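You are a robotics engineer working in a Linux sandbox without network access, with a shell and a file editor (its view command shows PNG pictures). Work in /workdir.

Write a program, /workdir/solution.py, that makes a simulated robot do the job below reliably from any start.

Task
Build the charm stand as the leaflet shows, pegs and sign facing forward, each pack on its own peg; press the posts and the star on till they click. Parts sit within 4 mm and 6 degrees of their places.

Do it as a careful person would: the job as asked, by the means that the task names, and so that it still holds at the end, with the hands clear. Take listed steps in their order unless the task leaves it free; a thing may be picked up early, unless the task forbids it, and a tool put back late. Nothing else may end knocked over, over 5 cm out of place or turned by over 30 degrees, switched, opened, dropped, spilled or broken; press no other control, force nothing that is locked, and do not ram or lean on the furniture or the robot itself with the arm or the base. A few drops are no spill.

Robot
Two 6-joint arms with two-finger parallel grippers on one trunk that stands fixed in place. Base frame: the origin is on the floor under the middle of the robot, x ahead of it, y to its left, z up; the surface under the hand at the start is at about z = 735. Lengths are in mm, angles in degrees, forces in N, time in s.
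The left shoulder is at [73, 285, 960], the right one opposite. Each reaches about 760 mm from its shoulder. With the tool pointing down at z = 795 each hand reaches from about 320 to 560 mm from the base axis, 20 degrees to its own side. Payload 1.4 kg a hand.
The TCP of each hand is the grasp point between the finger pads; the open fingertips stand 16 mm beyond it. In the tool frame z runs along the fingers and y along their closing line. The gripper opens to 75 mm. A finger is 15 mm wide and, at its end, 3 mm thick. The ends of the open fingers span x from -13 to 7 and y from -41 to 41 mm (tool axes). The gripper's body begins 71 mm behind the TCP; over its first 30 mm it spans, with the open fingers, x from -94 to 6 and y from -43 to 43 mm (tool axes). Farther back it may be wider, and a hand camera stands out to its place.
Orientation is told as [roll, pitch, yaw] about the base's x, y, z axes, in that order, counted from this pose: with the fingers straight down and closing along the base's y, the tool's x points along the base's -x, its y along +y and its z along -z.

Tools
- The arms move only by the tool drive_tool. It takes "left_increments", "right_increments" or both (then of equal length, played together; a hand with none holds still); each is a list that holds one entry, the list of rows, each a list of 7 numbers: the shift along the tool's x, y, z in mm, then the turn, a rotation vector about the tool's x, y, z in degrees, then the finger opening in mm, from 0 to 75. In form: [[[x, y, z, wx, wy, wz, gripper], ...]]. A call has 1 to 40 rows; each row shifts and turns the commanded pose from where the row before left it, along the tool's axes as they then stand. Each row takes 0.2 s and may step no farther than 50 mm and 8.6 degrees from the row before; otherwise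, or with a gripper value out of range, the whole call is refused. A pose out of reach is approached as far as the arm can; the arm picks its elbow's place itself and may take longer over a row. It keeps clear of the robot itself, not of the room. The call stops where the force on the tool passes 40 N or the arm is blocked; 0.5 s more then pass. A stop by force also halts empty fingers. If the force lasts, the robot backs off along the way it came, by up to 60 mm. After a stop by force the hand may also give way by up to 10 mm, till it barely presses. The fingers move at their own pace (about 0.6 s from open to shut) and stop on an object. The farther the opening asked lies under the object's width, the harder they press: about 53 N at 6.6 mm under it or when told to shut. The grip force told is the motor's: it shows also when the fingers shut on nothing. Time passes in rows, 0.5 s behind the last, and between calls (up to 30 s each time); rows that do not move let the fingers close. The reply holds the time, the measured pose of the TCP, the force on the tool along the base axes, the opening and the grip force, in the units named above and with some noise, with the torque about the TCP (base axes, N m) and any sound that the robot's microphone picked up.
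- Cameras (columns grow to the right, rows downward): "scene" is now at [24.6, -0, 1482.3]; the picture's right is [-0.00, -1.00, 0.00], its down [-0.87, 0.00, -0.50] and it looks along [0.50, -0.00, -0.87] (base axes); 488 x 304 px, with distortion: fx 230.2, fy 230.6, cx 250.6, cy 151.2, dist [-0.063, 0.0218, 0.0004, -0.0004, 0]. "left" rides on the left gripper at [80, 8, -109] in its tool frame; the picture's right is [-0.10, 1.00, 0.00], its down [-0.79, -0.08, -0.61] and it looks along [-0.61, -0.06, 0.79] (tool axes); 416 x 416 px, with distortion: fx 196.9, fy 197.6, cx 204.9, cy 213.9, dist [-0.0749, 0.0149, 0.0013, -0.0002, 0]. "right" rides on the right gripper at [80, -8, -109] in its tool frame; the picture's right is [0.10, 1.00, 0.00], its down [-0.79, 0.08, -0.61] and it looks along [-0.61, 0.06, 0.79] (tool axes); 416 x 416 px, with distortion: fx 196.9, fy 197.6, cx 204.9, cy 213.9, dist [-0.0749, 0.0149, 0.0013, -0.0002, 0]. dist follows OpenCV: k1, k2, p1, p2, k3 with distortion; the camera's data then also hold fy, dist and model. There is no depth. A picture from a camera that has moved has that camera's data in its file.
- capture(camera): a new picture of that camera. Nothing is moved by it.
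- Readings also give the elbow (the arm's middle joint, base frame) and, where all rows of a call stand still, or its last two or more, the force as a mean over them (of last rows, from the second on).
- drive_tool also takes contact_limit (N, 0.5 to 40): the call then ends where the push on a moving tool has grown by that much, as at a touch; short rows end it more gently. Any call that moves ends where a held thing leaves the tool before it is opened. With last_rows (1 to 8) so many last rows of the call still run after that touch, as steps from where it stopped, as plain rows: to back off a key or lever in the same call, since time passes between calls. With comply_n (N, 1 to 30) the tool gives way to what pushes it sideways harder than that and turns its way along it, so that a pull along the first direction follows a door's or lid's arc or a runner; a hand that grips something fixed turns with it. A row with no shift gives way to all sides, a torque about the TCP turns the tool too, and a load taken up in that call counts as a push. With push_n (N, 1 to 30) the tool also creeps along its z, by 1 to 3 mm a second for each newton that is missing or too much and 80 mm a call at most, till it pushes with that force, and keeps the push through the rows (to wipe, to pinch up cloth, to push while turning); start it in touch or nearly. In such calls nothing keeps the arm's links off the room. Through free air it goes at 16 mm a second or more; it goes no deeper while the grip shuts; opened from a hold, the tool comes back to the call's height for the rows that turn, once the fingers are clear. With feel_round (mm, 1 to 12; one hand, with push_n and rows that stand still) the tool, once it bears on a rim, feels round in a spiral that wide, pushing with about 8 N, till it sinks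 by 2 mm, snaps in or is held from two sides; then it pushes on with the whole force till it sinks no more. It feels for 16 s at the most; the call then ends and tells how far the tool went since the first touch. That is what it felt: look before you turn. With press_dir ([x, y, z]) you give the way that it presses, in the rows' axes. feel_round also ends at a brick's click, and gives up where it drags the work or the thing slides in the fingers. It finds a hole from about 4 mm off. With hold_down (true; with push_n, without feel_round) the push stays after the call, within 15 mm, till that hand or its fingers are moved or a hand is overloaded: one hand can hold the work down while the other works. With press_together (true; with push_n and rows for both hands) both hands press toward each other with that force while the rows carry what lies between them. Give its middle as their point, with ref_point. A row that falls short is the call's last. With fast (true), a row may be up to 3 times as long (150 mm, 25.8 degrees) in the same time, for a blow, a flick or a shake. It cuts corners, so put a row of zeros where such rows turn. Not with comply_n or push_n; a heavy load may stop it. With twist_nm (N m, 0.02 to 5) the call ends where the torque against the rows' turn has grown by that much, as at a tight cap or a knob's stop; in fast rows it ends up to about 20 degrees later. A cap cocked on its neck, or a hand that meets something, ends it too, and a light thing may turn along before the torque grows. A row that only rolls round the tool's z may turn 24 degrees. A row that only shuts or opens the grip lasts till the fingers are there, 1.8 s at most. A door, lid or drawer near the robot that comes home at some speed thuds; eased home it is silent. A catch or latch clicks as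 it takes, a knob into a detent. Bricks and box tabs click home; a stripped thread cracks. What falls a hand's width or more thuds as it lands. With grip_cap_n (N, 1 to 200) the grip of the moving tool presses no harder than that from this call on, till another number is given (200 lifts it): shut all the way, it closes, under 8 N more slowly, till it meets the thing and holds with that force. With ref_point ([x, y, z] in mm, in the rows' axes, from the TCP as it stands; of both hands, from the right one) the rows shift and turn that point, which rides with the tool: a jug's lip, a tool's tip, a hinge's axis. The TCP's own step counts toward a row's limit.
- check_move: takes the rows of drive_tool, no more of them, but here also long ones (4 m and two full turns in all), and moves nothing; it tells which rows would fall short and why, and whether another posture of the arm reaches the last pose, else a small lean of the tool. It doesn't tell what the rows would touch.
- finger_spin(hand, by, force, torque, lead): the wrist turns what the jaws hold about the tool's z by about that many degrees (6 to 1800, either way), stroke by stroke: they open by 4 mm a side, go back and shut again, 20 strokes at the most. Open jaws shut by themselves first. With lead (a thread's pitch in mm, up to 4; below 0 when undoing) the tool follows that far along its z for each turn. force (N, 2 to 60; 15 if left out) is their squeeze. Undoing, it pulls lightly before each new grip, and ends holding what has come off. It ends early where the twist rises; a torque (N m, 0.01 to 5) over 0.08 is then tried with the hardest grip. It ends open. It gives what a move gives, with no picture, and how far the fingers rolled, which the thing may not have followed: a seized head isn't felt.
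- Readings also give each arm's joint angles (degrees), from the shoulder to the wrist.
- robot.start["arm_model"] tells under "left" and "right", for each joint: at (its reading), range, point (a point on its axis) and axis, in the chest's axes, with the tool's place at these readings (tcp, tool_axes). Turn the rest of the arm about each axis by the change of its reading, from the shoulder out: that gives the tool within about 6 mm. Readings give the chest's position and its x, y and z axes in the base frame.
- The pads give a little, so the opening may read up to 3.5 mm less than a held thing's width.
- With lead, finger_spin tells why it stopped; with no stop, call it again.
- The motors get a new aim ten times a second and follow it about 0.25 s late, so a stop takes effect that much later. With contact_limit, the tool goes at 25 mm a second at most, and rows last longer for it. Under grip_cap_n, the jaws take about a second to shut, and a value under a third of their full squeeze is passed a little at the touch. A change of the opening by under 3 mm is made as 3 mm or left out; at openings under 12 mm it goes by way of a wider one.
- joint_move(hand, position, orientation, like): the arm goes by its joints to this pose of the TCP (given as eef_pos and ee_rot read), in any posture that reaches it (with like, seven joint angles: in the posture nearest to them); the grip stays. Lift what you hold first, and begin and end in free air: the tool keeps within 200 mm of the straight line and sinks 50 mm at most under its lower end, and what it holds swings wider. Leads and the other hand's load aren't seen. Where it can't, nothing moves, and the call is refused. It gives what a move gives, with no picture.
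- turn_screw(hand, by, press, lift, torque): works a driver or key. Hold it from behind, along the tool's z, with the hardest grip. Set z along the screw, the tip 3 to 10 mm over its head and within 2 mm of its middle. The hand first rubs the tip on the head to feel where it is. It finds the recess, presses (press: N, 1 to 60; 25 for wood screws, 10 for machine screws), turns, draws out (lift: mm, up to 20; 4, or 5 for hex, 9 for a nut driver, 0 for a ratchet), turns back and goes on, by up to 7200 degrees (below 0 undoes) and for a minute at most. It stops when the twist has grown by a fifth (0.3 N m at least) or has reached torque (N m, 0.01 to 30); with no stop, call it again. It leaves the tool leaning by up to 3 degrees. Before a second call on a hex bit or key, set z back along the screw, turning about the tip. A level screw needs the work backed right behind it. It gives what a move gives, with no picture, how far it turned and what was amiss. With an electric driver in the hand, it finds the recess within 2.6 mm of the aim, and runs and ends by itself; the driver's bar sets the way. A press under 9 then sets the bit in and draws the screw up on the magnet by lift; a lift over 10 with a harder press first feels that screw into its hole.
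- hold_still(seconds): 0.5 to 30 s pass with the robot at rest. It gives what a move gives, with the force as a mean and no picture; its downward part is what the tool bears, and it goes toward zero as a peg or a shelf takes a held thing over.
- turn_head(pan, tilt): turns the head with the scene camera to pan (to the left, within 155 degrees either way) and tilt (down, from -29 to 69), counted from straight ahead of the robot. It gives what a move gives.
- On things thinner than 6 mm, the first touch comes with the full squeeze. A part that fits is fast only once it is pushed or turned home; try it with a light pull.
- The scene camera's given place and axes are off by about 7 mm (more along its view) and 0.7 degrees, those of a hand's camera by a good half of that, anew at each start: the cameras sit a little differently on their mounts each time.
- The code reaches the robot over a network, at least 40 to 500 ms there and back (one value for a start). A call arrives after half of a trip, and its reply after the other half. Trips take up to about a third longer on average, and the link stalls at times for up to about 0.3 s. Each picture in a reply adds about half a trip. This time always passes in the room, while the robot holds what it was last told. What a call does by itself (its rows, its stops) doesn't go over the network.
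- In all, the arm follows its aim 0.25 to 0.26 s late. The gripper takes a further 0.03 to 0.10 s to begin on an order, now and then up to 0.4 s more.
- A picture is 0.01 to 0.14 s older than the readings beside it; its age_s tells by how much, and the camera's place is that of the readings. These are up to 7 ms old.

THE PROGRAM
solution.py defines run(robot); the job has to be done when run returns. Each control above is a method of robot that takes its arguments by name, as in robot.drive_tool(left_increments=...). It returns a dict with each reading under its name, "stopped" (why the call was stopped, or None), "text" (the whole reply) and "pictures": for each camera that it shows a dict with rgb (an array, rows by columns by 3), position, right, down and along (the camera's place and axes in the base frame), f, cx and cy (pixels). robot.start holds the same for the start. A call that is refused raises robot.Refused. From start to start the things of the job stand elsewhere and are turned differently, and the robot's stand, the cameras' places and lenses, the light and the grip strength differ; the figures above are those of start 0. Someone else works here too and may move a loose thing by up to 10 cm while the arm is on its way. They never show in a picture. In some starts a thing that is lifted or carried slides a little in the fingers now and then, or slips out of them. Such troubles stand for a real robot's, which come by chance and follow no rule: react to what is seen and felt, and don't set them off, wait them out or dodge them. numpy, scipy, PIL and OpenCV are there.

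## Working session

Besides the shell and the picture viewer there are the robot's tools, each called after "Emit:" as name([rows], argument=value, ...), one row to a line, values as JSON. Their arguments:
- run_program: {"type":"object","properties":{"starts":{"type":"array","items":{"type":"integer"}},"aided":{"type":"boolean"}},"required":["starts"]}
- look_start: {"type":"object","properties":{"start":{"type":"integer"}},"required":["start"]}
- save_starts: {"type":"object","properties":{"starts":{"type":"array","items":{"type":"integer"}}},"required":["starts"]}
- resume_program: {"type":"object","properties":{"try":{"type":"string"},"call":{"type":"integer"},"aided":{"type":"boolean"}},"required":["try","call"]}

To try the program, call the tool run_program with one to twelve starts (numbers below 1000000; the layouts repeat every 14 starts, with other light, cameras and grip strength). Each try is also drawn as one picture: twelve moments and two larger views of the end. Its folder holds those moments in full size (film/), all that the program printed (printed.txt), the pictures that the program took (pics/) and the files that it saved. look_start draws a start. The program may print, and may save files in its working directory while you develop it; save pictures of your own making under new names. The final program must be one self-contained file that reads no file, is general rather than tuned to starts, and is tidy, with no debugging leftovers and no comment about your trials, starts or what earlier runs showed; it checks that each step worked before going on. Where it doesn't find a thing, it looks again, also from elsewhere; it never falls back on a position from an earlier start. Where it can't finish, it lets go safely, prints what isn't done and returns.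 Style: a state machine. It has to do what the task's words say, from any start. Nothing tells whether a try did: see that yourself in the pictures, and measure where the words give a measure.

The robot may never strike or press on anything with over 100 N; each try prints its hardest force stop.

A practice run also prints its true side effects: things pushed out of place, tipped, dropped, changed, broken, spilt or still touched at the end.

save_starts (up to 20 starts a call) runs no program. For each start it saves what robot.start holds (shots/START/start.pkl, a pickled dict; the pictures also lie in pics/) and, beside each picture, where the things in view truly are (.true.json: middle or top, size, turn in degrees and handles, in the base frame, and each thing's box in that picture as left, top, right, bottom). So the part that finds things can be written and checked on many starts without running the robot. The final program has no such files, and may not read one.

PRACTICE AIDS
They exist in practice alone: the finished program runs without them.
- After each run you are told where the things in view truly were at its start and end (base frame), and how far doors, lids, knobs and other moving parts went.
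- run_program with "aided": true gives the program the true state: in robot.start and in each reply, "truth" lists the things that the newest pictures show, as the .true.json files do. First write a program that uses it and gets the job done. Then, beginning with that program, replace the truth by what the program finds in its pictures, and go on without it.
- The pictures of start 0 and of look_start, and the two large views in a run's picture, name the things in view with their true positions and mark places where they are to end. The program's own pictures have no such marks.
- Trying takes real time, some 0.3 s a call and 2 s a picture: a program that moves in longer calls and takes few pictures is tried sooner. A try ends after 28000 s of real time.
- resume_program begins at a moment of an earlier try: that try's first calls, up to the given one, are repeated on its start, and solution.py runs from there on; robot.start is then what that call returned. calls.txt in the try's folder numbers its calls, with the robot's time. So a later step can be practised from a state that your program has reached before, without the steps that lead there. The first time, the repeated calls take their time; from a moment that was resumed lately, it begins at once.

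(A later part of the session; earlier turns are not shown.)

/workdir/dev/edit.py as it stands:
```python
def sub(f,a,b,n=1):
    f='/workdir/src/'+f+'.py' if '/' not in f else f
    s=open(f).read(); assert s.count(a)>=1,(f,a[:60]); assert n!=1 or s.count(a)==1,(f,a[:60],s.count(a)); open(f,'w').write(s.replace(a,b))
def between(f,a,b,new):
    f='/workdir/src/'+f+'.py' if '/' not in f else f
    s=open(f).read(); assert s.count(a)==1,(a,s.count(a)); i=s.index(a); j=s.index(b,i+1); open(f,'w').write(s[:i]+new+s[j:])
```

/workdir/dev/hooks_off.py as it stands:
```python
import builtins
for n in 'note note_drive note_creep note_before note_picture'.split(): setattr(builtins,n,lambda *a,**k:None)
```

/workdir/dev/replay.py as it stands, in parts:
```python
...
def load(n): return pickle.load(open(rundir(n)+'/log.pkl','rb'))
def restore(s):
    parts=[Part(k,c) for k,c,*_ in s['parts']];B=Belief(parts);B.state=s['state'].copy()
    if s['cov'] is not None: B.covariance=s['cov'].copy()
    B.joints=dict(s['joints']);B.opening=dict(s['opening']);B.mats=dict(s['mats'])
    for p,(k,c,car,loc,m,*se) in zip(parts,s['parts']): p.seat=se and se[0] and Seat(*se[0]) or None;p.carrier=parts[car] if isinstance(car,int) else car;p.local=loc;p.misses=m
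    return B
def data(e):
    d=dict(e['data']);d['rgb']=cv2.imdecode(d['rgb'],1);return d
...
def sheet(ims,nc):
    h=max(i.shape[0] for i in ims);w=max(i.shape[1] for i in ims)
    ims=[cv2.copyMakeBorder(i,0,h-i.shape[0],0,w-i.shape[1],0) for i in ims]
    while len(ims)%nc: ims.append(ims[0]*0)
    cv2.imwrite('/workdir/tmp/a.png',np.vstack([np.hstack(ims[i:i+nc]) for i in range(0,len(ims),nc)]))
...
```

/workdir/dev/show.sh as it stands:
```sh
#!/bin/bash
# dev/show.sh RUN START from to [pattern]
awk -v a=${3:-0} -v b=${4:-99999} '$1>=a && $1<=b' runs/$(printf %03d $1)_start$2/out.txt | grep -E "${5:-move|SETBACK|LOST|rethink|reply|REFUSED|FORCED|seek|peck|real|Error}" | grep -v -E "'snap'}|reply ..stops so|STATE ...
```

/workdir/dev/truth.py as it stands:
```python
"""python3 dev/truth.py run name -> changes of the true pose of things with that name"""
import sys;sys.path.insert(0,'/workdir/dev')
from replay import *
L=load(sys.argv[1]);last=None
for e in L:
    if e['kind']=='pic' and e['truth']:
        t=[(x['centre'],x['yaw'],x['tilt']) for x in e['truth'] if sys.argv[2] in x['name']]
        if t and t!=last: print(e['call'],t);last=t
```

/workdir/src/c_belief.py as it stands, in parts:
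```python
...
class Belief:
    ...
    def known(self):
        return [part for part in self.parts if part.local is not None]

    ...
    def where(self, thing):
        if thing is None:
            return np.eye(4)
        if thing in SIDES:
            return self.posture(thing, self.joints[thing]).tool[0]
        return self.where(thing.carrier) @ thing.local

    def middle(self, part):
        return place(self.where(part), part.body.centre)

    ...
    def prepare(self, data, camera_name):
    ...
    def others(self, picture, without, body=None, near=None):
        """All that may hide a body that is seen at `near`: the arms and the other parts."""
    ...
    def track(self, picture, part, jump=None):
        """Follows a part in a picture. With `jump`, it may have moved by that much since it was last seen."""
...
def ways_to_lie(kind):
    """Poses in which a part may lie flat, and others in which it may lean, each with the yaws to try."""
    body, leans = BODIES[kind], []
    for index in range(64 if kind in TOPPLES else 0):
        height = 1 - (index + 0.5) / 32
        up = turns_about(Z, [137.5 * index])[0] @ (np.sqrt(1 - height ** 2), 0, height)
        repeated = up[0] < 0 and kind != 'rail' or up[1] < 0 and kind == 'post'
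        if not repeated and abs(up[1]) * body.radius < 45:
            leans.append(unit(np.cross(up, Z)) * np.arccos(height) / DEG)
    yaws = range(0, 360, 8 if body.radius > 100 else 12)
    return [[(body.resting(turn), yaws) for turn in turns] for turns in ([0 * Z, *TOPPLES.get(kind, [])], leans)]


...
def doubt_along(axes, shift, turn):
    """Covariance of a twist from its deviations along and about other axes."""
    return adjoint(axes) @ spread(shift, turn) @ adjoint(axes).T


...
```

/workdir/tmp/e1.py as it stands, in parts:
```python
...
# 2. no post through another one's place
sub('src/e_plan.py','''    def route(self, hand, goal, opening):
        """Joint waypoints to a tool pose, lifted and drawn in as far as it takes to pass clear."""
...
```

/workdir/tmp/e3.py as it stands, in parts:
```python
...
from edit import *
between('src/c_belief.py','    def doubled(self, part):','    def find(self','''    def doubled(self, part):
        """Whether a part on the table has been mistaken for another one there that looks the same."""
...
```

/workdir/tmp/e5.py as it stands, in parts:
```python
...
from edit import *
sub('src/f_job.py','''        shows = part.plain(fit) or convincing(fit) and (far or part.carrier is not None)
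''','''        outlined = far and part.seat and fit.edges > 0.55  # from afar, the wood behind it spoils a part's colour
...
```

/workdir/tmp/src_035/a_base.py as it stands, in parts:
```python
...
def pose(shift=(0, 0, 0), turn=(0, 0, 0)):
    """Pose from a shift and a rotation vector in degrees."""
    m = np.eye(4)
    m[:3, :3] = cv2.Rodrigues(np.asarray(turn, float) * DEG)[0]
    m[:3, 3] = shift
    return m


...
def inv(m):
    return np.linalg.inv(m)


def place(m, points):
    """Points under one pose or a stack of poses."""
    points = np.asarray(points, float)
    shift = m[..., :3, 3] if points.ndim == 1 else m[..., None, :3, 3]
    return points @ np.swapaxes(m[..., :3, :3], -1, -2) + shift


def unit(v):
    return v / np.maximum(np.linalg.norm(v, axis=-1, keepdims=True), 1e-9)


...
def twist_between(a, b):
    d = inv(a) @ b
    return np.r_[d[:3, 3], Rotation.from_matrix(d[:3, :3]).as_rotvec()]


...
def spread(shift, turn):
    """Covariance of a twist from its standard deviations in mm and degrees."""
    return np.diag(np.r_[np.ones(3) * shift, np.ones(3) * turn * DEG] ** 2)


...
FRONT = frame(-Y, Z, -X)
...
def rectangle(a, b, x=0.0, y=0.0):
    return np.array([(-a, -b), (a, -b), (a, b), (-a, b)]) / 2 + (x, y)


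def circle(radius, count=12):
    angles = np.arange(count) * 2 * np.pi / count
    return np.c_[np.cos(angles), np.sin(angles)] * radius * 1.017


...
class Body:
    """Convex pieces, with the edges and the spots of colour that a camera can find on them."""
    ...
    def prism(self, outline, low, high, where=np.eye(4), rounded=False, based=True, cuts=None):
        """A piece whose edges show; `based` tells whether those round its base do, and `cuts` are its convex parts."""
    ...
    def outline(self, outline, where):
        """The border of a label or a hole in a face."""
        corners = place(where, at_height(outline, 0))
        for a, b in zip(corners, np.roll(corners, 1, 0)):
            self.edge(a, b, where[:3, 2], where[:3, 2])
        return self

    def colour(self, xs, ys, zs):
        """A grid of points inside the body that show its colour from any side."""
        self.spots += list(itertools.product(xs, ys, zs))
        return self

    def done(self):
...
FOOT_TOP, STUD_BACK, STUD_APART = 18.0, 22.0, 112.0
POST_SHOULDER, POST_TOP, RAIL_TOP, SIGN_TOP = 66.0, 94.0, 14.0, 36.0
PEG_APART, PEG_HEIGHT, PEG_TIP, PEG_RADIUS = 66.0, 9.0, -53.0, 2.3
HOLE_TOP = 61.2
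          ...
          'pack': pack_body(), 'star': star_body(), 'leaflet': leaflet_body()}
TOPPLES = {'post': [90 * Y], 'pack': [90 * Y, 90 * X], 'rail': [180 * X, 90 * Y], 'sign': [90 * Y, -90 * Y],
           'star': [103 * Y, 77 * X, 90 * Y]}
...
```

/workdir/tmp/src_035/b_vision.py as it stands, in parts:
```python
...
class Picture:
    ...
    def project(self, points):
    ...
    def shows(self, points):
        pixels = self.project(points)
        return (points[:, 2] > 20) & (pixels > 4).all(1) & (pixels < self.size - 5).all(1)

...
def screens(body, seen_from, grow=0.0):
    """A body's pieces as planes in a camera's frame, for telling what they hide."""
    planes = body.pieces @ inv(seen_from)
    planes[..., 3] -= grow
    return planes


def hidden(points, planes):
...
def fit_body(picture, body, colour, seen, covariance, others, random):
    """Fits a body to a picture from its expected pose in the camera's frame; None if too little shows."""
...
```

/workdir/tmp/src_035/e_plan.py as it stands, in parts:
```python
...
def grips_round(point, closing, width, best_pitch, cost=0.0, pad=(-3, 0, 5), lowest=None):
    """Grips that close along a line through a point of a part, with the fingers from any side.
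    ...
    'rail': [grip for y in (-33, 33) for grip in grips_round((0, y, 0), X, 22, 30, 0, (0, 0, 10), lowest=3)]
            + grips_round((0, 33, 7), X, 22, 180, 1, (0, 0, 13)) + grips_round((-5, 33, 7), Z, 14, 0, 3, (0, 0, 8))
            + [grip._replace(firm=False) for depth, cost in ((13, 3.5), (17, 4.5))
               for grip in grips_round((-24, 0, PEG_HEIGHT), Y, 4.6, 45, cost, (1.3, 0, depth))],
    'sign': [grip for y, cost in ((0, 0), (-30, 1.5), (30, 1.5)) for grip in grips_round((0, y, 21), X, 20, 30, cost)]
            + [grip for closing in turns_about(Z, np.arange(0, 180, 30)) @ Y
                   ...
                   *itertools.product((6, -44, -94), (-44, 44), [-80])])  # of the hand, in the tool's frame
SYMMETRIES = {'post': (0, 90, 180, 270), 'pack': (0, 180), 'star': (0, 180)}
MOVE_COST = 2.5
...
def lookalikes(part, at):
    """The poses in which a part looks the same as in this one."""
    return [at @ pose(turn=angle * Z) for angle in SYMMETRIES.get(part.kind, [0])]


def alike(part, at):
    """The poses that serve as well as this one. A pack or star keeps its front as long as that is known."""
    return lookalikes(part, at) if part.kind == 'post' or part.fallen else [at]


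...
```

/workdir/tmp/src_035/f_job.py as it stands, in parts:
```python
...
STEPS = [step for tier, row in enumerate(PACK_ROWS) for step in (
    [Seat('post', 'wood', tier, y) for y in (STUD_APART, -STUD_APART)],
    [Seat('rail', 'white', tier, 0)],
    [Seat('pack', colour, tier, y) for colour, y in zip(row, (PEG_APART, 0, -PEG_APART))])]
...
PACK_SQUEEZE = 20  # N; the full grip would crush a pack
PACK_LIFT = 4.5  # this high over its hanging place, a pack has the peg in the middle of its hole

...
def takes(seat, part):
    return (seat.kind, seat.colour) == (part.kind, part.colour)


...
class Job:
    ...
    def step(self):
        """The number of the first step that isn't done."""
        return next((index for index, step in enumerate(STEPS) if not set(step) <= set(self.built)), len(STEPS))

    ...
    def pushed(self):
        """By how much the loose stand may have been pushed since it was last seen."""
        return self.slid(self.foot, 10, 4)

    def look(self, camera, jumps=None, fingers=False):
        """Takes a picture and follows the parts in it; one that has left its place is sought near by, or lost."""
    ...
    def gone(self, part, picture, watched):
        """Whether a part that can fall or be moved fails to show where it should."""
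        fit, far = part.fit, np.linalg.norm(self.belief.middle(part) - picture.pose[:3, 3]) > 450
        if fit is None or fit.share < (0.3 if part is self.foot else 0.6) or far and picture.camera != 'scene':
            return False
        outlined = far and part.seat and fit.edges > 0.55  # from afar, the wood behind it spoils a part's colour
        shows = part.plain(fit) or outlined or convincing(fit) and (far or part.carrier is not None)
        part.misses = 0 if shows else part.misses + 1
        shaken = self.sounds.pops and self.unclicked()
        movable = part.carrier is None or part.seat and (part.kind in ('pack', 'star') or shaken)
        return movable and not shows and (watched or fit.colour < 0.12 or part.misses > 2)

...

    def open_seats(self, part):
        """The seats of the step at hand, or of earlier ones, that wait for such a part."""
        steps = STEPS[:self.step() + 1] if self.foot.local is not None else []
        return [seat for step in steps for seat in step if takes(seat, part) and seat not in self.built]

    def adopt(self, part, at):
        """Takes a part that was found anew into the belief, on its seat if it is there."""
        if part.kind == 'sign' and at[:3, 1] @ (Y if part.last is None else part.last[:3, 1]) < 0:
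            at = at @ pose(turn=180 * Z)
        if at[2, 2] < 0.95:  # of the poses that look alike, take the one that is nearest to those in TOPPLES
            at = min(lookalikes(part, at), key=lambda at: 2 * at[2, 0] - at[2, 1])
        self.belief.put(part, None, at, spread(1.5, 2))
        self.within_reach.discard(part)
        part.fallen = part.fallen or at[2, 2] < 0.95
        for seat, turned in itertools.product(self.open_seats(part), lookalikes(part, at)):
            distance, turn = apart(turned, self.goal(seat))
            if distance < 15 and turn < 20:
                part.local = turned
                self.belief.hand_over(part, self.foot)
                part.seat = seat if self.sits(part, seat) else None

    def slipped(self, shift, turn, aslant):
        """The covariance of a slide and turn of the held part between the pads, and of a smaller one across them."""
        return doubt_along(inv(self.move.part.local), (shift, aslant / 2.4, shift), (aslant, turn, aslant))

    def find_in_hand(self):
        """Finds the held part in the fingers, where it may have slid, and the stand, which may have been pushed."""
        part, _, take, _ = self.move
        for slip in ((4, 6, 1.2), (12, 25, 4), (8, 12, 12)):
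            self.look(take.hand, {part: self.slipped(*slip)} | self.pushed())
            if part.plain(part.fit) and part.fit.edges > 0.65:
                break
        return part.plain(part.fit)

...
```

View /workdir/tmp/a.png

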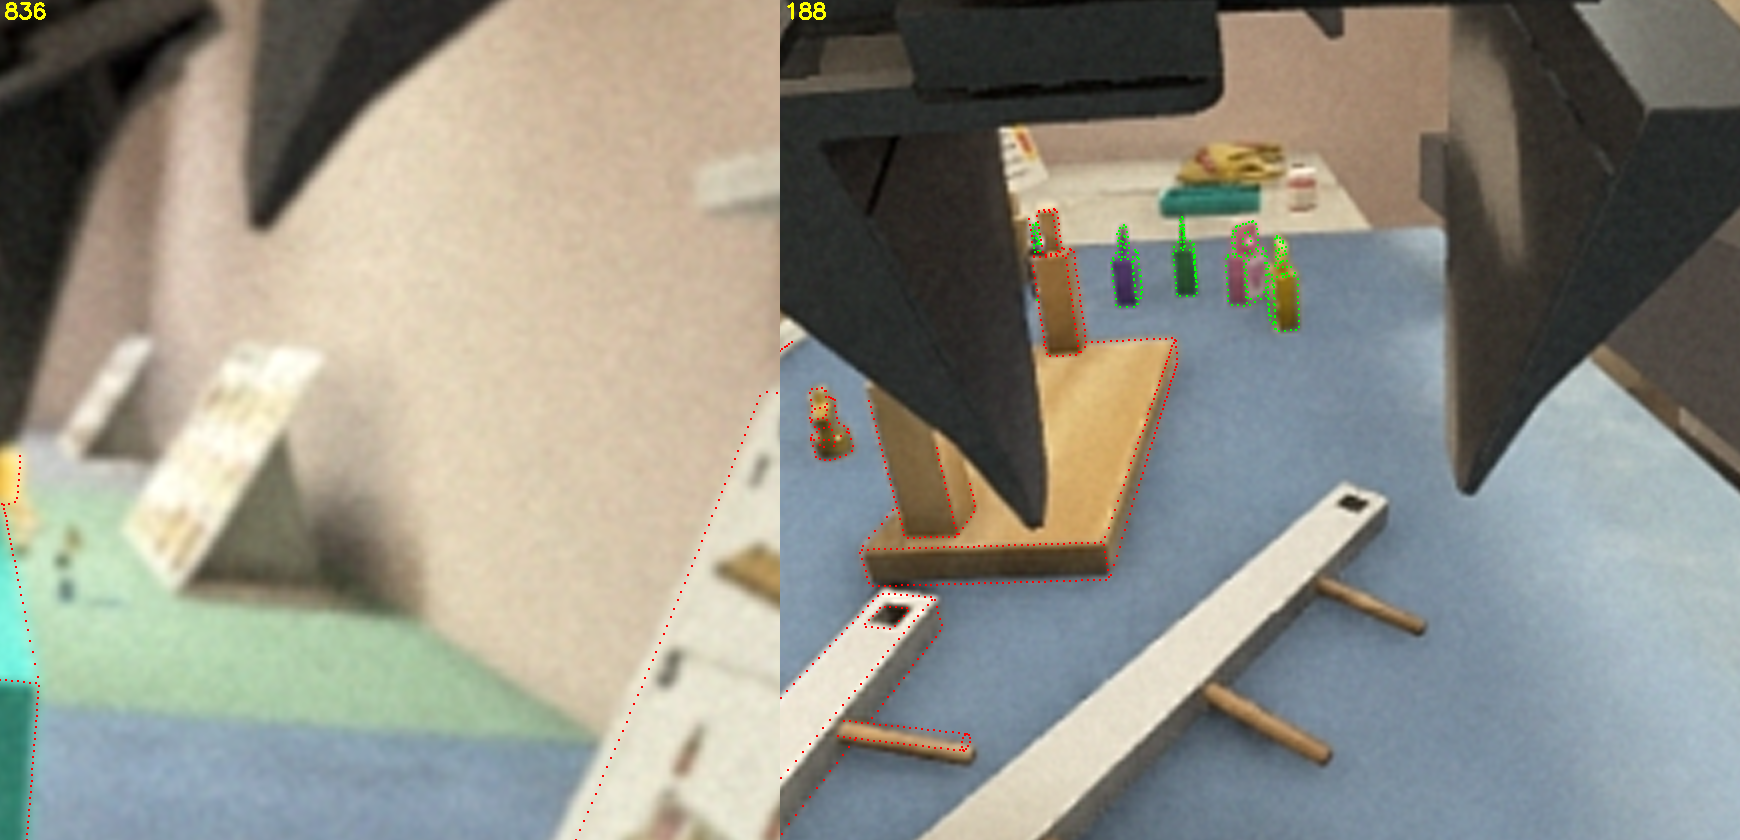

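```bash
cd /workdir; cat > tmp/y5.py <<'E'
import sys,glob;sys.path[:0]=['/workdir/dev','/workdir/tmp']
from u1 import *
from f_job import *
import b_vision
np.set_printoptions(precision=2,suppress=True,linewidth=200)
def bar():
    body = Body().prism(rectangle(22, 250), 0, RAIL_TOP).colour((-3, 3), np.linspace(-94, 94, 9), [10])
    for side in (-1, 1):
        body.outline(rectangle(11.4, 11.4, 0, side * STUD_APART), pose(RAIL_TOP * Z))
    return body.done()
BAR=bar()
def peg(y,h,tilt=0):
    return Body().prism(circle(PEG_RADIUS), 11, -PEG_TIP, pose((0, y, h)) @ FRONT, rounded=True, based=False).colour([-30],[y],[h]).done()
for run in sys.argv[1:]:
  res={}
  for e in load(run):
    if e['kind']!='pic' or e['call']<20 or e['call']>420: continue
    if e['data'] is None: continue
    cam=e.get('camera') or e.get('name')
    if cam=='scene': continue
    B=restore(e['after'] if e['after']['cov'] is not None else {**e['after'],'cov':e['before']['cov']})
    d=dict(e['data']);d['rgb']=cv2.imdecode(d['rgb'],1)
    pic=None
    for i,p in enumerate(B.parts):
        if p.kind!='rail' or p.local is None or not p.seat: continue
        if pic is None: pic=B.prepare(d,cam)
        at=B.where(p)
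        for y in (-66,0,66):
            b=peg(y,9);seen=inv(pic.pose)@at
            c=place(at,(-30,y,9));v=c-pic.pose[:3,3]
            if np.linalg.norm(v)>260 or abs(unit(v)[2])>0.8 or abs(unit(v)[0])>0.8: continue
            oth=B.others(pic,[p],b,seen)
            oth=np.r_[oth,screens(BAR,seen,-0.15)]
            f=fit_body(pic,b,'wood',seen,spread((0.01,0.01,2),(0.01,3,0.01)),oth,B.random)
            if f and f.share>0.6 and f.edges>0.6:
                r=inv(seen)@f.pose
                res.setdefault(i,[]).append(place(r,[(-13,y,9),(-51,y,9)])[:,2])
  for i,v in res.items(): print(run,i,len(v),np.median(v,0),np.std(v,0))
E
python3 -c "
import sys;sys.path[:0]=['dev','tmp']
from u1 import *
e=[e for e in load('36:115') if e['kind']=='pic'][3];print(e.keys())"; timeout 500 python3 tmp/y5.py 36:115 36:129 36:112 36:137
```

```text
dict_keys(['kind', 'call', 'camera', 'data', 'before', 'jumps', 'after', 'truth', 'fits'])
36:115 3 7 [9.06 8.73] [1.85 1.96]
36:129 3 16 [8.75 8.9 ] [0.85 0.83]
36:112 3 16 [8.61 8.11] [0.98 1.09]
36:137 3 22 [8.59 8.62] [0.54 0.97]
```

```bash
cd /workdir; python3 dev/replay.py 36:115 "[877]" 6 1 "(190,90,290,240)" raw; cp tmp/a.png tmp/b.png; W=200 dev/show.sh 36 115 268 360 "pic" | cut -c1-60 | head -30 | tr '\n' ';';  python3 dev/replay.py 36:115 "[283,303]" 1.4 2 raw ; python3 -c "
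import cv2,numpy as np
ims=[cv2.imread('tmp/%s.png'%n) for n in 'ba'];h=max(i.shape[0] for i in ims)
cv2.imwrite('tmp/a.png',np.hstack([np.pad(i,((0,h-i.shape[0]),(0,0),(0,0))) for i in ims]))"; sed -n 1,200p dev/replay.py | tail -25
```

```text
268 pic L *foot:87/100/37 *rail:86/84/75;283 pic L *foot:90/100/35 *rail:85/79/76;290 pic L *foot:87/100/35 *rail:85/79/76;294 pic L *foot:87/100/33 *rail:85/78/77;303 pic L *foot:90/99/48 *rail:90/80/93;304 pic scene *foot:84/99/90;307 pic R *foot:82/50/2 *blue:91/98/100;309 pic R *blue:89/99/100;340 pic R *foot:84/100/100 *blue:95/35/67;342 pic R *foot:84/100/64 *blue:96/80/70;348 pic R *foot:83/99/65 *blue:95/95/69;350 pic R *foot:83/99/70 *blue:95/99/69;358 pic R *foot:81/96/81 *blue:92/99/100;359 pic scene *foot:85/99/38;    return B
def data(e):
    d=dict(e['data']);d['rgb']=cv2.imdecode(d['rgb'],1);return d
def draw(B,pic,rgb,k=3,raw=False):
    im=cv2.resize(np.ascontiguousarray(rgb[:,:,::-1]),None,fx=k,fy=k,interpolation=cv2.INTER_CUBIC);cam=B.camera_slope(pic)[0]
    for p in [] if raw else B.known():
        seen=inv(cam)@B.where(p);m=visible_marks(pic,p.body,seen,B.others(pic,[p],p.body,seen),6/k)
        for u in pic.project(place(seen,m.points)):
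            x,y=np.round((u+.5)*k-.5).astype(int);d=1+(k>1.6);im[y:y+d,x:x+d]=(0,0,255) if p.kind!='pack' else (0,255,0)
    return im
def sheet(ims,nc):
    h=max(i.shape[0] for i in ims);w=max(i.shape[1] for i in ims)
    ims=[cv2.copyMakeBorder(i,0,h-i.shape[0],0,w-i.shape[1],0) for i in ims]
    while len(ims)%nc: ims.append(ims[0]*0)
    cv2.imwrite('/workdir/tmp/a.png',np.vstack([np.hstack(ims[i:i+nc]) for i in range(0,len(ims),nc)]))
if __name__=='__main__':
    L={e['call']:e for e in load(sys.argv[1]) if e['kind']=='pic'};k=float(sys.argv[3]);ims=[]
    crop=eval(sys.argv[5]) if len(sys.argv)>5 else (0,130,416,416)
    for c in eval(sys.argv[2]):
        if c not in L: continue
        e=L[c];B=restore(e['after']);d=data(e);im=draw(B,B.prepare(d,e['camera']),d['rgb'],k,'raw' in sys.argv)
        if e['camera']!='scene': im=im[::-1,::-1]
        l,t,r,b=(np.array(crop if e['camera']!='scene' or len(sys.argv)>5 else (36,0,452,286))*k).astype(int);im=np.ascontiguousarray(im[t:b,l:r])
        cv2.putText(im,str(c),(4,18),0,.7,(0,255,255),2);ims.append(im)
    sheet(ims,int(sys.argv[4]))Traceback (most recent call last):
  File "/workdir/dev/replay.py", line 30, in <module>
    crop=eval(sys.argv[5]) if len(sys.argv)>5 else (0,130,416,416)
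         ~~~~^^^^^^^^^^^^^
  File "<string>", line 1, in <module>
NameError: name 'raw' is not defined. Did you mean: 'draw'?
```

```bash
cd /workdir; python3 dev/replay.py 36:115 "[877]" 6 1 "(190,200,290,350)" raw; cp tmp/a.png tmp/b.png; python3 dev/replay.py 36:115 "[303]" 4 1 "(90,150,370,375)"; python3 -c "
import cv2,numpy as np
ims=[cv2.imread('tmp/%s.png'%n) for n in 'ba'];h=max(i.shape[0] for i in ims)
cv2.imwrite('tmp/a.png',np.hstack([np.pad(i,((0,h-i.shape[0]),(0,0),(0,0))) for i in ims]))"
```

```text
(no output)
```

View /workdir/tmp/a.png

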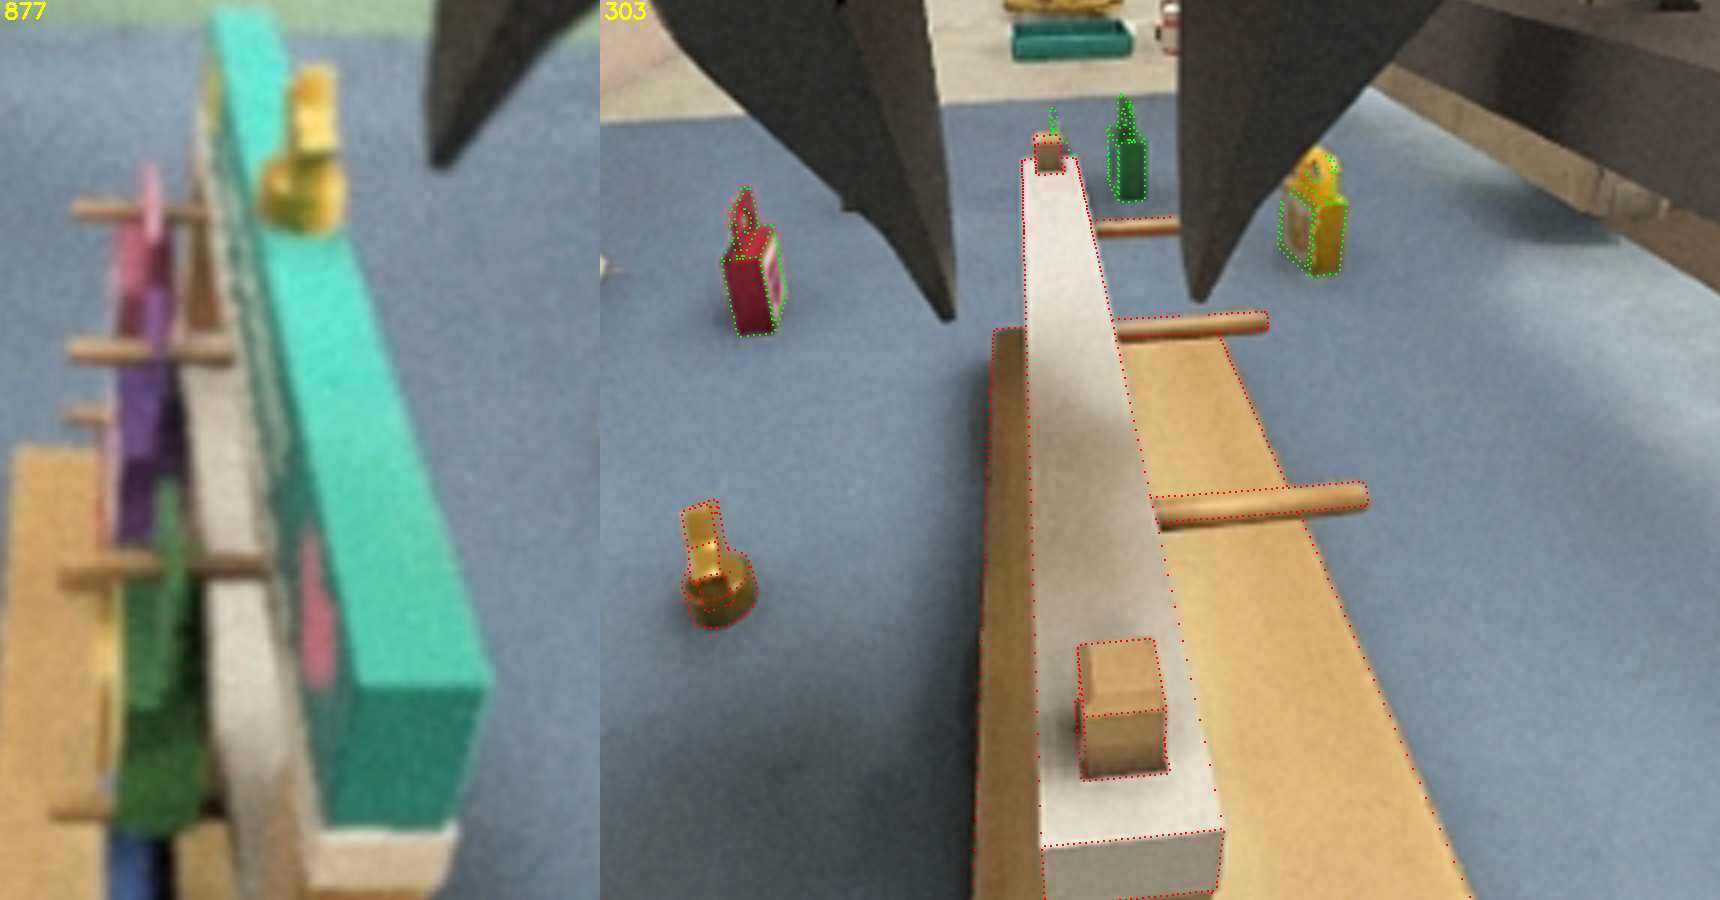

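```bash
cd /workdir; cat > tmp/y6.py <<'E'
import sys,glob;sys.path[:0]=['/workdir/dev','/workdir/tmp']
from u1 import *
from f_job import *
# rectified views of the rails' front faces
rows=[]
for run in sys.argv[1:]:
  best={}
  for e in load(run):
    if e['kind']!='pic' or e['camera']=='scene' or e['call']<20: continue
    B=restore(e['after'])
    for i,p in enumerate(B.parts):
        if p.kind!='rail' or p.local is None or not p.seat: continue
        d=data(e);pic=B.prepare(d,e['camera']);at=B.where(p)
        for y in (-66,0,66):
            c=place(at,(-11,y,7));v=c-pic.pose[:3,3];q=place(inv(pic.pose)@at,np.array([(-11.5,y+a,b) for a in (-9,0,9) for b in (0,14)]))
            if not pic.shows(q).all() or hidden(q,B.others(pic,[p])).any(): continue
            s=unit(v)[0]/np.linalg.norm(v)
            if s>best.get(p.seat.tier,(0,))[0]:
                Y_,Z_=np.meshgrid(np.linspace(y+25,y-25,500),np.linspace(22,-8,300))
                u=pic.project(place(inv(pic.pose)@at,np.c_[np.full(Y_.size,-11),Y_.ravel(),Z_.ravel()])).reshape(300,500,2)
                im=cv2.remap(np.ascontiguousarray(d['rgb'][...,::-1]),np.float32(u),None,cv2.INTER_CUBIC)
                for z in (0,7,14): im[int((22-z)*10),::6]=(0,0,255)
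                cv2.putText(im,f"{run} tier{p.seat.tier} {e['call']}",(4,18),0,.6,(0,255,255),2)
                best[p.seat.tier]=(s,im)
  rows+=[best[k][1] for k in sorted(best)]
sheet(rows,2)
E
timeout 550 python3 tmp/y6.py 36:115 36:129
```

```text
(no output)
```

View /workdir/tmp/a.png

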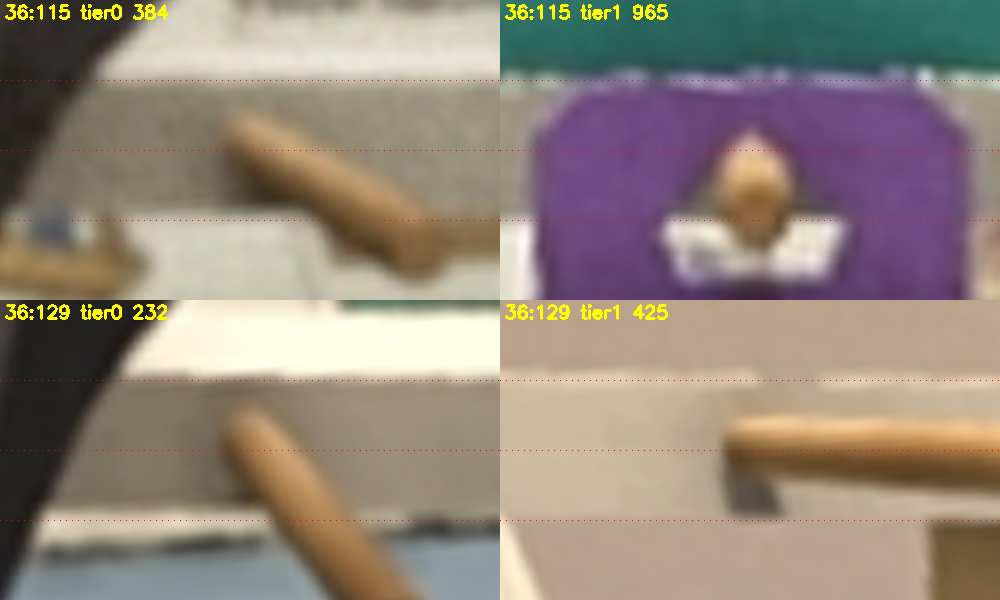

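```bash
cd /workdir; cp -r src tmp/src_036; cat > /tmp/e6.py <<'E'
import sys;sys.path.insert(0,'dev')
from edit import *
sub('src/a_base.py',"66.0, 9.0, -53.0, 2.3","66.0, 7.0, -53.0, 2.9")
sub('src/a_base.py',"'rail': [180 * X, 90 * Y]","'rail': [90 * Y]")
sub('src/f_job.py',"PACK_LIFT = 4.5","PACK_LIFT = 3.8")
between('src/e_plan.py',"""            + grips_round((0, 33, 7), X, 22, 180""","    'sign': [grip","""            + grips_round((-5, 33, PEG_HEIGHT), Z, RAIL_TOP, 0, 3, (0, 0, 8))
            + [grip._replace(firm=False) for grip in grips_round((-24, 0, PEG_HEIGHT), Y, 6, 45, 4, (1.3, 0, 14))],
""")
sub('src/e_plan.py',"""SYMMETRIES = {'post': (0, 90, 180, 270), 'pack': (0, 180), 'star': (0, 180)}""",
"""SYMMETRIES = {'post': [90 * Z, 180 * Z, 270 * Z], 'pack': [180 * Z], 'star': [180 * Z], 'rail': [180 * X]}""")
sub('src/e_plan.py',"""    return [at @ pose(turn=angle * Z) for angle in SYMMETRIES.get(part.kind, [0])]""",
"""    middle = part.body.centre[2] * Z
    return [at] + [at @ pose(middle, turn) @ pose(-middle) for turn in SYMMETRIES.get(part.kind, [])]""")
sub('src/e_plan.py',"A pack or star keeps its front as long as that is known.","A part keeps its front and top as long as they are known.")
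sub('src/c_belief.py',"""        repeated = up[0] < 0 and kind != 'rail' or up[1] < 0 and kind == 'post'""",
"""        repeated = up[2 if kind == 'rail' else 0] < 0 or up[1] < 0 and kind == 'post'""")
sub('src/f_job.py',"key=lambda at: 2 * at[2, 0] - at[2, 1])","key=lambda at: at[2, :3] @ (2, -1, -4))")
sub('src/f_job.py',"""        fit, far = part.fit, np.linalg.norm(self.belief.middle(part) - picture.pose[:3, 3]) > 450
        if fit is None or fit.share < (0.3 if part is self.foot else 0.6) or far and picture.camera != 'scene':
            return False
""","""        sight = (self.belief.middle(part) - picture.pose[:3, 3]) @ self.belief.where(part)[:3, :3]
        fit, far = part.fit, np.linalg.norm(sight) > 450
        if fit is None or fit.share < (0.3 if part is self.foot else 0.6) or far and picture.camera != 'scene':
            return False
        if part.seat and abs(unit(sight)[0]) < 0.3:  # from the side, what is on the stand lies all in one line
            return False
""")
between('src/f_job.py',"    def open_seats","    def adopt",'''    def open_seats(self, part):
        """The seats that wait for such a part, in the steps that have been begun."""
        last = max([self.step()] + [index for index, step in enumerate(STEPS) if set(step) & set(self.built)])
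        steps = STEPS[:last + 1] if self.foot.local is not None else []
        return [seat for step in steps for seat in step if takes(seat, part) and seat not in self.built]

''')
E
python3 /tmp/e6.py; python3 dev/build.py; cat > tmp/y7.py <<'E'
import sys,glob;sys.path[:0]=['/workdir/dev','/workdir/tmp']
from u1 import *
from f_job import *
np.set_printoptions(precision=3,suppress=True,linewidth=200)
def rail(h,r,tip=53):
    body = Body().prism(rectangle(22, 250), 0, RAIL_TOP).colour((-3, 3), np.linspace(-94, 94, 9), [10])
    for side in (-1, 1):
        body.outline(rectangle(11.4, 11.4, 0, side * STUD_APART), pose(RAIL_TOP * Z))
        body.outline(rectangle(11.4, 11.4, 0, side * STUD_APART), pose(turn=180 * X))
    for y in (-PEG_APART, 0, PEG_APART):
        body.prism(circle(r), 11, tip, pose((0, y, h)) @ FRONT, rounded=True, based=False)
    return body.done()
V=[(9,2.3),(8,2.6),(7,2.3),(7,2.6),(7,2.9),(7,3.2)];M=[rail(*v) for v in V];R=[]
for run in sys.argv[1:]:
  for e in load(run):
    if e['kind']!='pic' or e['camera']=='scene' or e['call']<20 or e['call']>330: continue
    B=restore(e['after']);pic=None
    for p in B.parts:
        if p.kind!='rail' or p.local is None: continue
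        pic=pic or B.prepare(data(e),e['camera']);seen=inv(pic.pose)@B.where(p)
        if np.linalg.norm(seen[:3,3])>240: continue
        oth=B.others(pic,[p],p.body,seen)
        f=[fit_body(pic,m,'white',seen,spread(.7,.7),oth,B.random) for m in M]
        if all(f) and f[0].share>.5: R.append([x.edges for x in f])
print(V,len(R),np.mean(R,0))
E
timeout 500 python3 tmp/y7.py 36:129 36:112 36:137 35:113
```

```text
2732 lines
[(9, 2.3), (8, 2.6), (7, 2.3), (7, 2.6), (7, 2.9), (7, 3.2)] 57 [0.879 0.886 0.884 0.886 0.886 0.878]
```

```bash
cd /workdir; W=150 dev/show.sh 36 116 0 999 "SETBACK|LOST|inspect|rethink|move pink|pink:" | cut -c1-150 | head -40
```

```text
131 LOST rail
136 inspect rail ([465.3 370.3 742.4] [0 -0 1]) 1.00 (0.92 1.00 1.00)
138 inspect rail ([465.5 370.3 741.6] [0 -0 1]) 2.00 (0.92 1.00 1.00) (0.92 1.00 1.00)
377 pic L *foot:95/100/8 *rail:94/100/97 pink:38/7/60! purp:27/16/36! gree:31/0/42!
382 SETBACK the L arm was stopped: stopped in row 6 (L hand): the held thing L the tool; 
382 LOST rail
388 inspect rail ([354.6 353.4 742.2] [0 -0 1]) 0.98 (0.92 1.00 0.98)
390 inspect rail ([354.9 353.9 741.2] [0 -0 1]) 1.98 (0.92 1.00 0.98) (0.91 1.00 1.00)
497 move pink pack None <R w18 at[278 -241 769] p22 y75 c1.1> <R w18 at[326 -227 769] p22 y30 c1.1>
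500 pic R *foot:78/98/22 *pink:84/99/100 gree:72/28/73!
502 pic R *foot:86/100/18 *pink:71/99/100
502 LOST pink pack
502 SETBACK the pink pack does not lie as it seemed
507 inspect pink pack ([280.4 -237.4 766.2] [-0 0 1]) 1.00 (0.86 0.96 1.00)
509 inspect pink pack ([280.1 -236.7 767.8] [0 -0 1]) 1.96 (0.86 0.96 1.00) (0.79 1.00 1.00)
509 move pink pack None <R w40 at[278 -236 762] p-7 y-13 c1.4> <R w40 at[284 -268 762] p-7 y-59 c1.4>
511 pic R *foot:82/100/25 *pink:78/99/100
513 pic R *foot:86/95/15 *pink:82/100/100
519 pic R *pink:36/32/73!
520 pic R *pink:37/32/73!
521 pic R *pink:38/31/74!
521 SETBACK the pink pack does not show in the hand
524 pic R *pink:38/33/74!
525 pic R *pink:37/32/75!
526 pic R *pink:37/33/75!
526 rethink pink pack None <R w40 at[284 -272 760] p-7 y60 c1.4>
528 pic R *pink:36/30/76!
529 pic R *pink:35/30/76!
530 pic R *pink:37/30/75!
530 SETBACK the pink pack does not show in the hand
533 pic R *pink:36/30/75!
534 pic R *pink:37/30/75!
535 pic R *pink:40/30/76!
535 rethink pink pack None <R w40 at[284 -224 760] p-7 y-59 c1.4>
537 pic R *foot:93/100/1 *pink:40/34/76!
538 pic R *foot:95/100/1 *pink:38/35/75!
539 pic R *foot:94/100/1 *pink:37/32/76!
539 SETBACK the pink pack does not show in the hand
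542 pic R *foot:95/100/1 *pink:45/41/85
543 pic R *foot:93/100/1 *pink:46/40/85
```

```bash
cd /workdir; python3 dev/replay.py 36:116 "[502,513,519,537]" 2.2 4 "(110,130,320,380)"; python3 dev/truth.py 36:116 pink | cut -c1-100 | tail -12;  W=150 dev/show.sh 36 116 513 600 "closed|STATE aba|inspect|move|LOST" | head
```

```text
546 [([283.0, -186.0, 769.0], -151.0, 2)]
547 [([283.0, -186.0, 769.0], -151.0, 3)]
550 [([284.0, -185.0, 769.0], -151.0, 3)]
555 [([284.0, -139.0, 771.0], -151.0, 4)]
562 [([285.0, -137.0, 768.0], -151.0, 0)]
580 [([323.0, -30.0, 899.0], -125.0, 2)]
582 [([379.0, 66.0, 887.0], -91.0, 1)]
587 [([396.0, 67.0, 884.0], -90.0, 0)]
589 [([414.0, 67.0, 886.0], -89.0, 1)]
594 [([424.0, 66.0, 881.0], -91.0, 0)]
640 [([423.0, 66.0, 882.0], -91.0, 2)]
733 [([424.0, 66.0, 882.0], -91.0, 1)]
516 closed 39.20
558 STATE abandon
559 LOST pink pack
566 inspect pink pack ([281.5 -134.7 768.3] [0 -0 1]) 1.00 (0.81 1.00 1.00)
568 inspect pink pack ([282 -134.7 767.9] [0 -0 1]) 2.00 (0.81 1.00 1.00) (0.89 1.00 1.00)
568 move pink pack pack1@66 <L w40 at[279 -130 759] p38 y-61 c0.1> <L w40 at[415 69 873] p37 y0 c1.8>
577 closed 39.20
595 move sign sign1@0 <L w5.4 at[585 240 788] p52 y26 c3.1> <L w5.4 at[445 -1 966] p52 y30 c4.7>
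```

View /workdir/tmp/a.png

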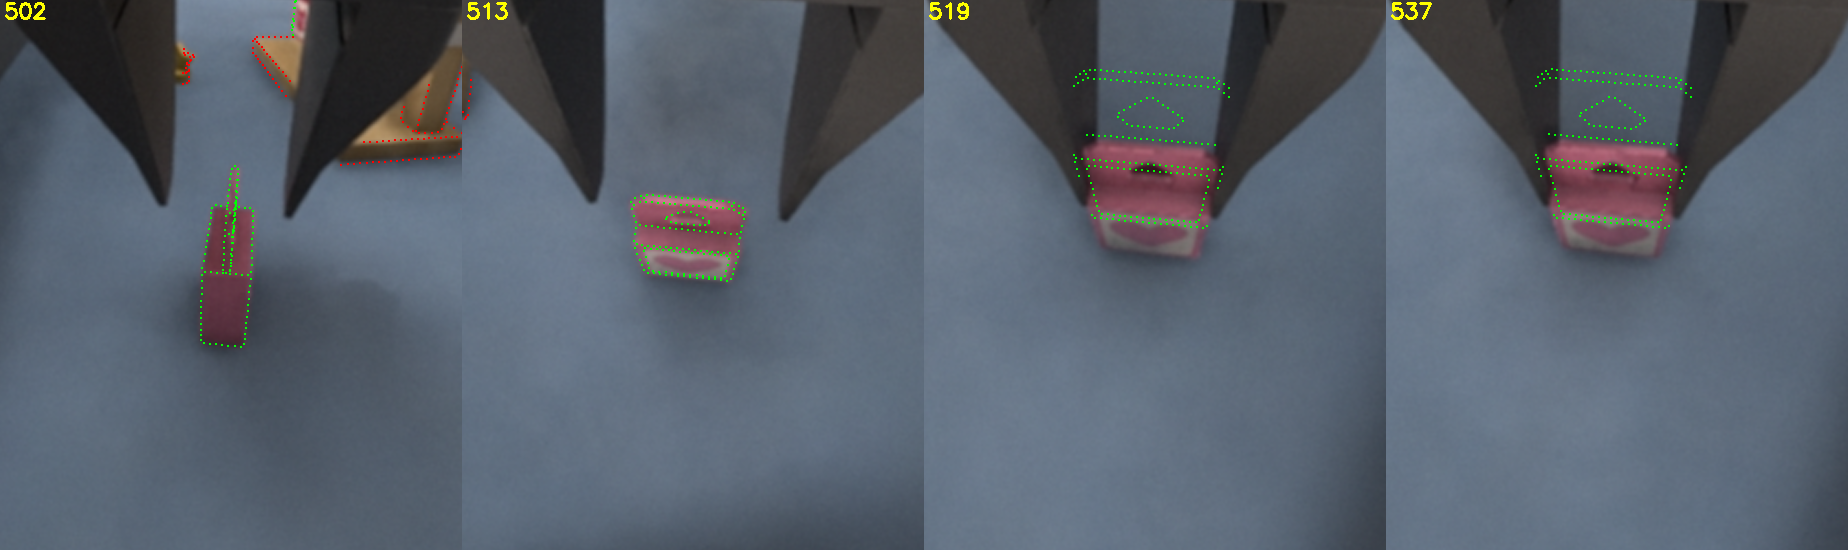

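```bash
cd /workdir; cat > /tmp/e7.py <<'E'
import sys;sys.path.insert(0,'dev')
from edit import *
sub('src/f_job.py',"""        for slip in ((4, 6, 1.2), (12, 25, 4), (8, 12, 12)):
            self.look(take.hand, {part: self.slipped(*slip)} | self.pushed())
""","""        sunk = self.slipped(2, 3, 1.2) + doubt_along(inv(self.belief.where(part)), (0, 0, 20), 0)
        for slip in (self.slipped(4, 6, 1.2), self.slipped(12, 25, 4), sunk, self.slipped(8, 12, 12)):
            self.look(take.hand, {part: slip} | self.pushed())
""")
E
python3 /tmp/e7.py; python3 dev/build.py; cat > tmp/y8.py <<'E'
import sys,glob;sys.path[:0]=['/workdir/dev','/workdir/tmp']
from u1 import *
from f_job import *
np.set_printoptions(precision=2,suppress=True,linewidth=200)
for e in load('36:116'):
    if e['kind']=='pic' and e['call'] in (519,528,537):
        B=restore(e['before']);p=[p for p in B.parts if p.colour=='pink'][0];pic=B.prepare(data(e),e['camera'])
        sunk=doubt_along(inv(p.local),(2,.5,2),(1.2,3,1.2))+doubt_along(inv(B.where(p)),(0,0,20),0)
        a=B.where(p);f=B.track(pic,p,sunk);print(f[2:],twist_between(a,B.where(p))[:3])
E
python3 tmp/y8.py; for s in 128 130 114; do echo == $s; n=$(grep -m1 SETBACK runs/036_start$s/out.txt | cut -d' ' -f1); W=190 dev/show.sh 36 $s $((n-22)) $((n+45)) "move|SETBACK|LOST|rethink|closed|jump|STATE (gra|fit|hang|set)" | head -14; done
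```

```text
2733 lines
(np.float64(0.3902521574144614), np.float32(0.325765), np.float64(0.7463089577451455)) [0. 0. 0.]
(np.float64(0.3682715896851412), np.float32(0.30776545), np.float64(0.7583824472640746)) [ 0. -0.  0.]
(np.float64(0.40765506514160066), np.float32(0.3243094), np.float64(0.7419737134256015)) [ 0.  0. -0.]
== 128
106 jump purple pack [-0.4 -2.8 0 ] [-0 -0 0.1] 0.63 0.67
106 move rail rail0@0 <L w22 at[515 258 755] p29 y-92 c0.0> <L w22 at[451 -36 839] p29 y-90 c0.4>
110 jump rail [0.1 -3.7 0.2] [-0 -0 0.1] 0.91 0.94
112 STATE grasp
117 SETBACK the L hand meets something
119 move rail rail0@0 <L w22 at[363 268 755] p22 y-106 c0.6> <L w22 at[451 -37 839] p22 y-90 c0.5>
121 jump rail [0.1 -7.2 0.1] [-0 -0 -0.1] 0.83 0.91
122 move rail rail0@0 <L w22 at[360 261 755] p22 y-106 c0.4> <L w22 at[451 -36 839] p22 y-90 c0.4>
125 jump post [-0.5 2.5 -0 ] [0 -0 23.1] 0.59 0.71
125 STATE grasp
130 SETBACK the L hand meets something
132 move rail rail0@0 <L w22 at[518 321 755] p29 y-92 c1.5> <L w22 at[451 31 839] p30 y-90 c0.3>
135 jump rail [-0.1 2.3 -0 ] [-0 -0 0.2] 0.90 0.95
137 jump sign [-0.3 -3.5 0.1] [0 -0 0.1] 0.68 0.85
== 130
437 jump rail [-0 -0.3 0.5] [-0.7 -0.2 -0.1] 0.79 0.82
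451 SETBACK the L arm was stopped: a pose was out of its reach
453 SETBACK the L arm was stopped: a pose was out of its reach
455 move green pack pack1@-66 <R w40 at[341 -319 758] p45 y37 c0.3> <R w40 at[428 -69 873] p45 y0 c0.3>
461 STATE grasp
467 closed 39.00
472 STATE hang
484 move purple pack pack1@0 <R w40 at[389 -204 769] p37 y18 c0.6> <R w40 at[428 -3 884] p37 y0 c1.7>
488 STATE grasp
492 closed 39.00
== 114
133 move rail rail0@0 <L w22 at[520 271 755] p29 y-92 c0.0> <L w22 at[456 -24 839] p30 y-90 c0.4>
139 STATE grasp
143 closed 0.00
143 LOST rail
143 SETBACK the fingers missed the rail
152 move rail rail0@0 <L w22 at[457 314 755] p30 y-78 c0.0> <L w22 at[457 42 839] p29 y-90 c0.3>
156 STATE grasp
161 closed 21.10
166 STATE fit_on
```

```bash
cd /workdir; python3 dev/truth.py 36:116 pink | cut -c1-100 | awk '$1>505 && $1<540' | head -5; cat >> tmp/y8.py <<'E'
    if e['kind']=='pic' and e['call'] in (513,519):
        B=restore(e['after']);p=[p for p in B.parts if p.colour=='pink'][0];print(e['call'],B.middle(p),B.where(p)[2,:3],B.where('right')[:3,3])
E
python3 tmp/y8.py | grep ^5; W=120 dev/show.sh 36 128 112 117 "run|pic"; python3 dev/calib.py 36:128 20 125 left | cut -c1-200 | tail -8; W=120 dev/show.sh 36 114 133 150 "pic|jump|seek|inspect"; python3 dev/truth.py 36:114 rail | awk '$1<150' | cut -c1-100
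```

```text
519 [([283.0, -272.0, 769.0], -149.0, 1)]
523 [([283.0, -272.0, 770.0], -149.0, 1)]
524 [([284.0, -272.0, 770.0], -149.0, 1)]
526 [([284.0, -272.0, 769.0], -149.0, 1)]
528 [([287.0, -272.0, 770.0], -31.0, 0)]
513 [ 279.83 -236.33  767.22] [ 0.   -0.01  1.  ] [ 282.59 -236.9   817.67]
519 [ 282.26 -270.73  797.65] [ 0.   -0.01  1.  ] [ 281.24 -269.3   790.13]
112 pic L *foot:75/100/61 *rail:92/100/67 red:73/28/100!
112 run 54.37 [0.2 -1.8 0.7] [-0.6 0.1 -0.2] 0.50
113 run 8.73 [0.4 -0.9 0.3] [0.1 0.2 0.7] 0.80
114 run 4.57 [0.5 0.5 -0.2] [0.2 -0.1 0.5] 9.70
115 run 3.57 [0.7 0.5 -0.2] [0.2 -0.5 0.1] 15.10
110 l n13 e77 [-4. -9. -0.] off[-0.7 0.4 0.5 -1. -3.4 1.7] flex[-0.  1.2] base[-5. -2.4 10.5 0.2 -1. ] mount[-0.1 -0.1 4.1 -0.2 0.1 0. ]
112 l n11 e70 [-3. -8. -0.] off[-0.7 0.3 0.4 -1. -3.5 1.7] flex[ 0.1 1.1] base[-5.5 -2.2 9.9 0.2 -0.9] mount[-0.2 0.2 4. -0.1 0.2 0.1]
121 l n8 e80 [-3. -8. -0.] off[-0.7 0.3 0.3 -0.9 -3.5 1.7] flex[ 0.1 1. ] base[-5.5 -2. 10.  0.3 -0.8] mount[-0.  0.1 3.8 -0.1 0.2 0.1]
123 l n8 e81 [-3. -8. -0.] off[-0.7 0.3 0.3 -0.9 -3.5 1.7] flex[ 0. 1.] base[-5.5 -2. 10.1 0.3 -0.7] mount[ 0. -0.  3.8 -0.2 0.2 0.1]
125 l n8 e77 [-4. -9.  0.] off[-0.7 0.3 -0.3 -0.3 -3.4 1.7] flex[ 0.2 0.7] base[-6.8 -1.8 6.1 0.3 -0.8] mount[ 0.5 0.7 3.4 -0.1 0.1 0. ]
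133 pic scene *foot:91/100/88
137 pic L *foot:90/100/61 *rail:95/100/87 gree:58/19/58!
139 pic L *foot:82/100/66 *rail:95/100/67
146 pic scene *foot:89/100/100
148 pic scene *foot:89/100/100
150 pic L foot:95/99/68
150 inspect rail ([444.3 272.3 742 ] [0 0 1]) 0.99 (0.94 1.00 0.99)
6 [([352.0, 306.0, 742.0], -106.0, 0), ([498.0, 295.0, 742.0], -93.0, 0)]
146 [([352.0, 306.0, 742.0], -106.0, 0), ([442.0, 268.0, 742.0], -77.0, 0)]
```

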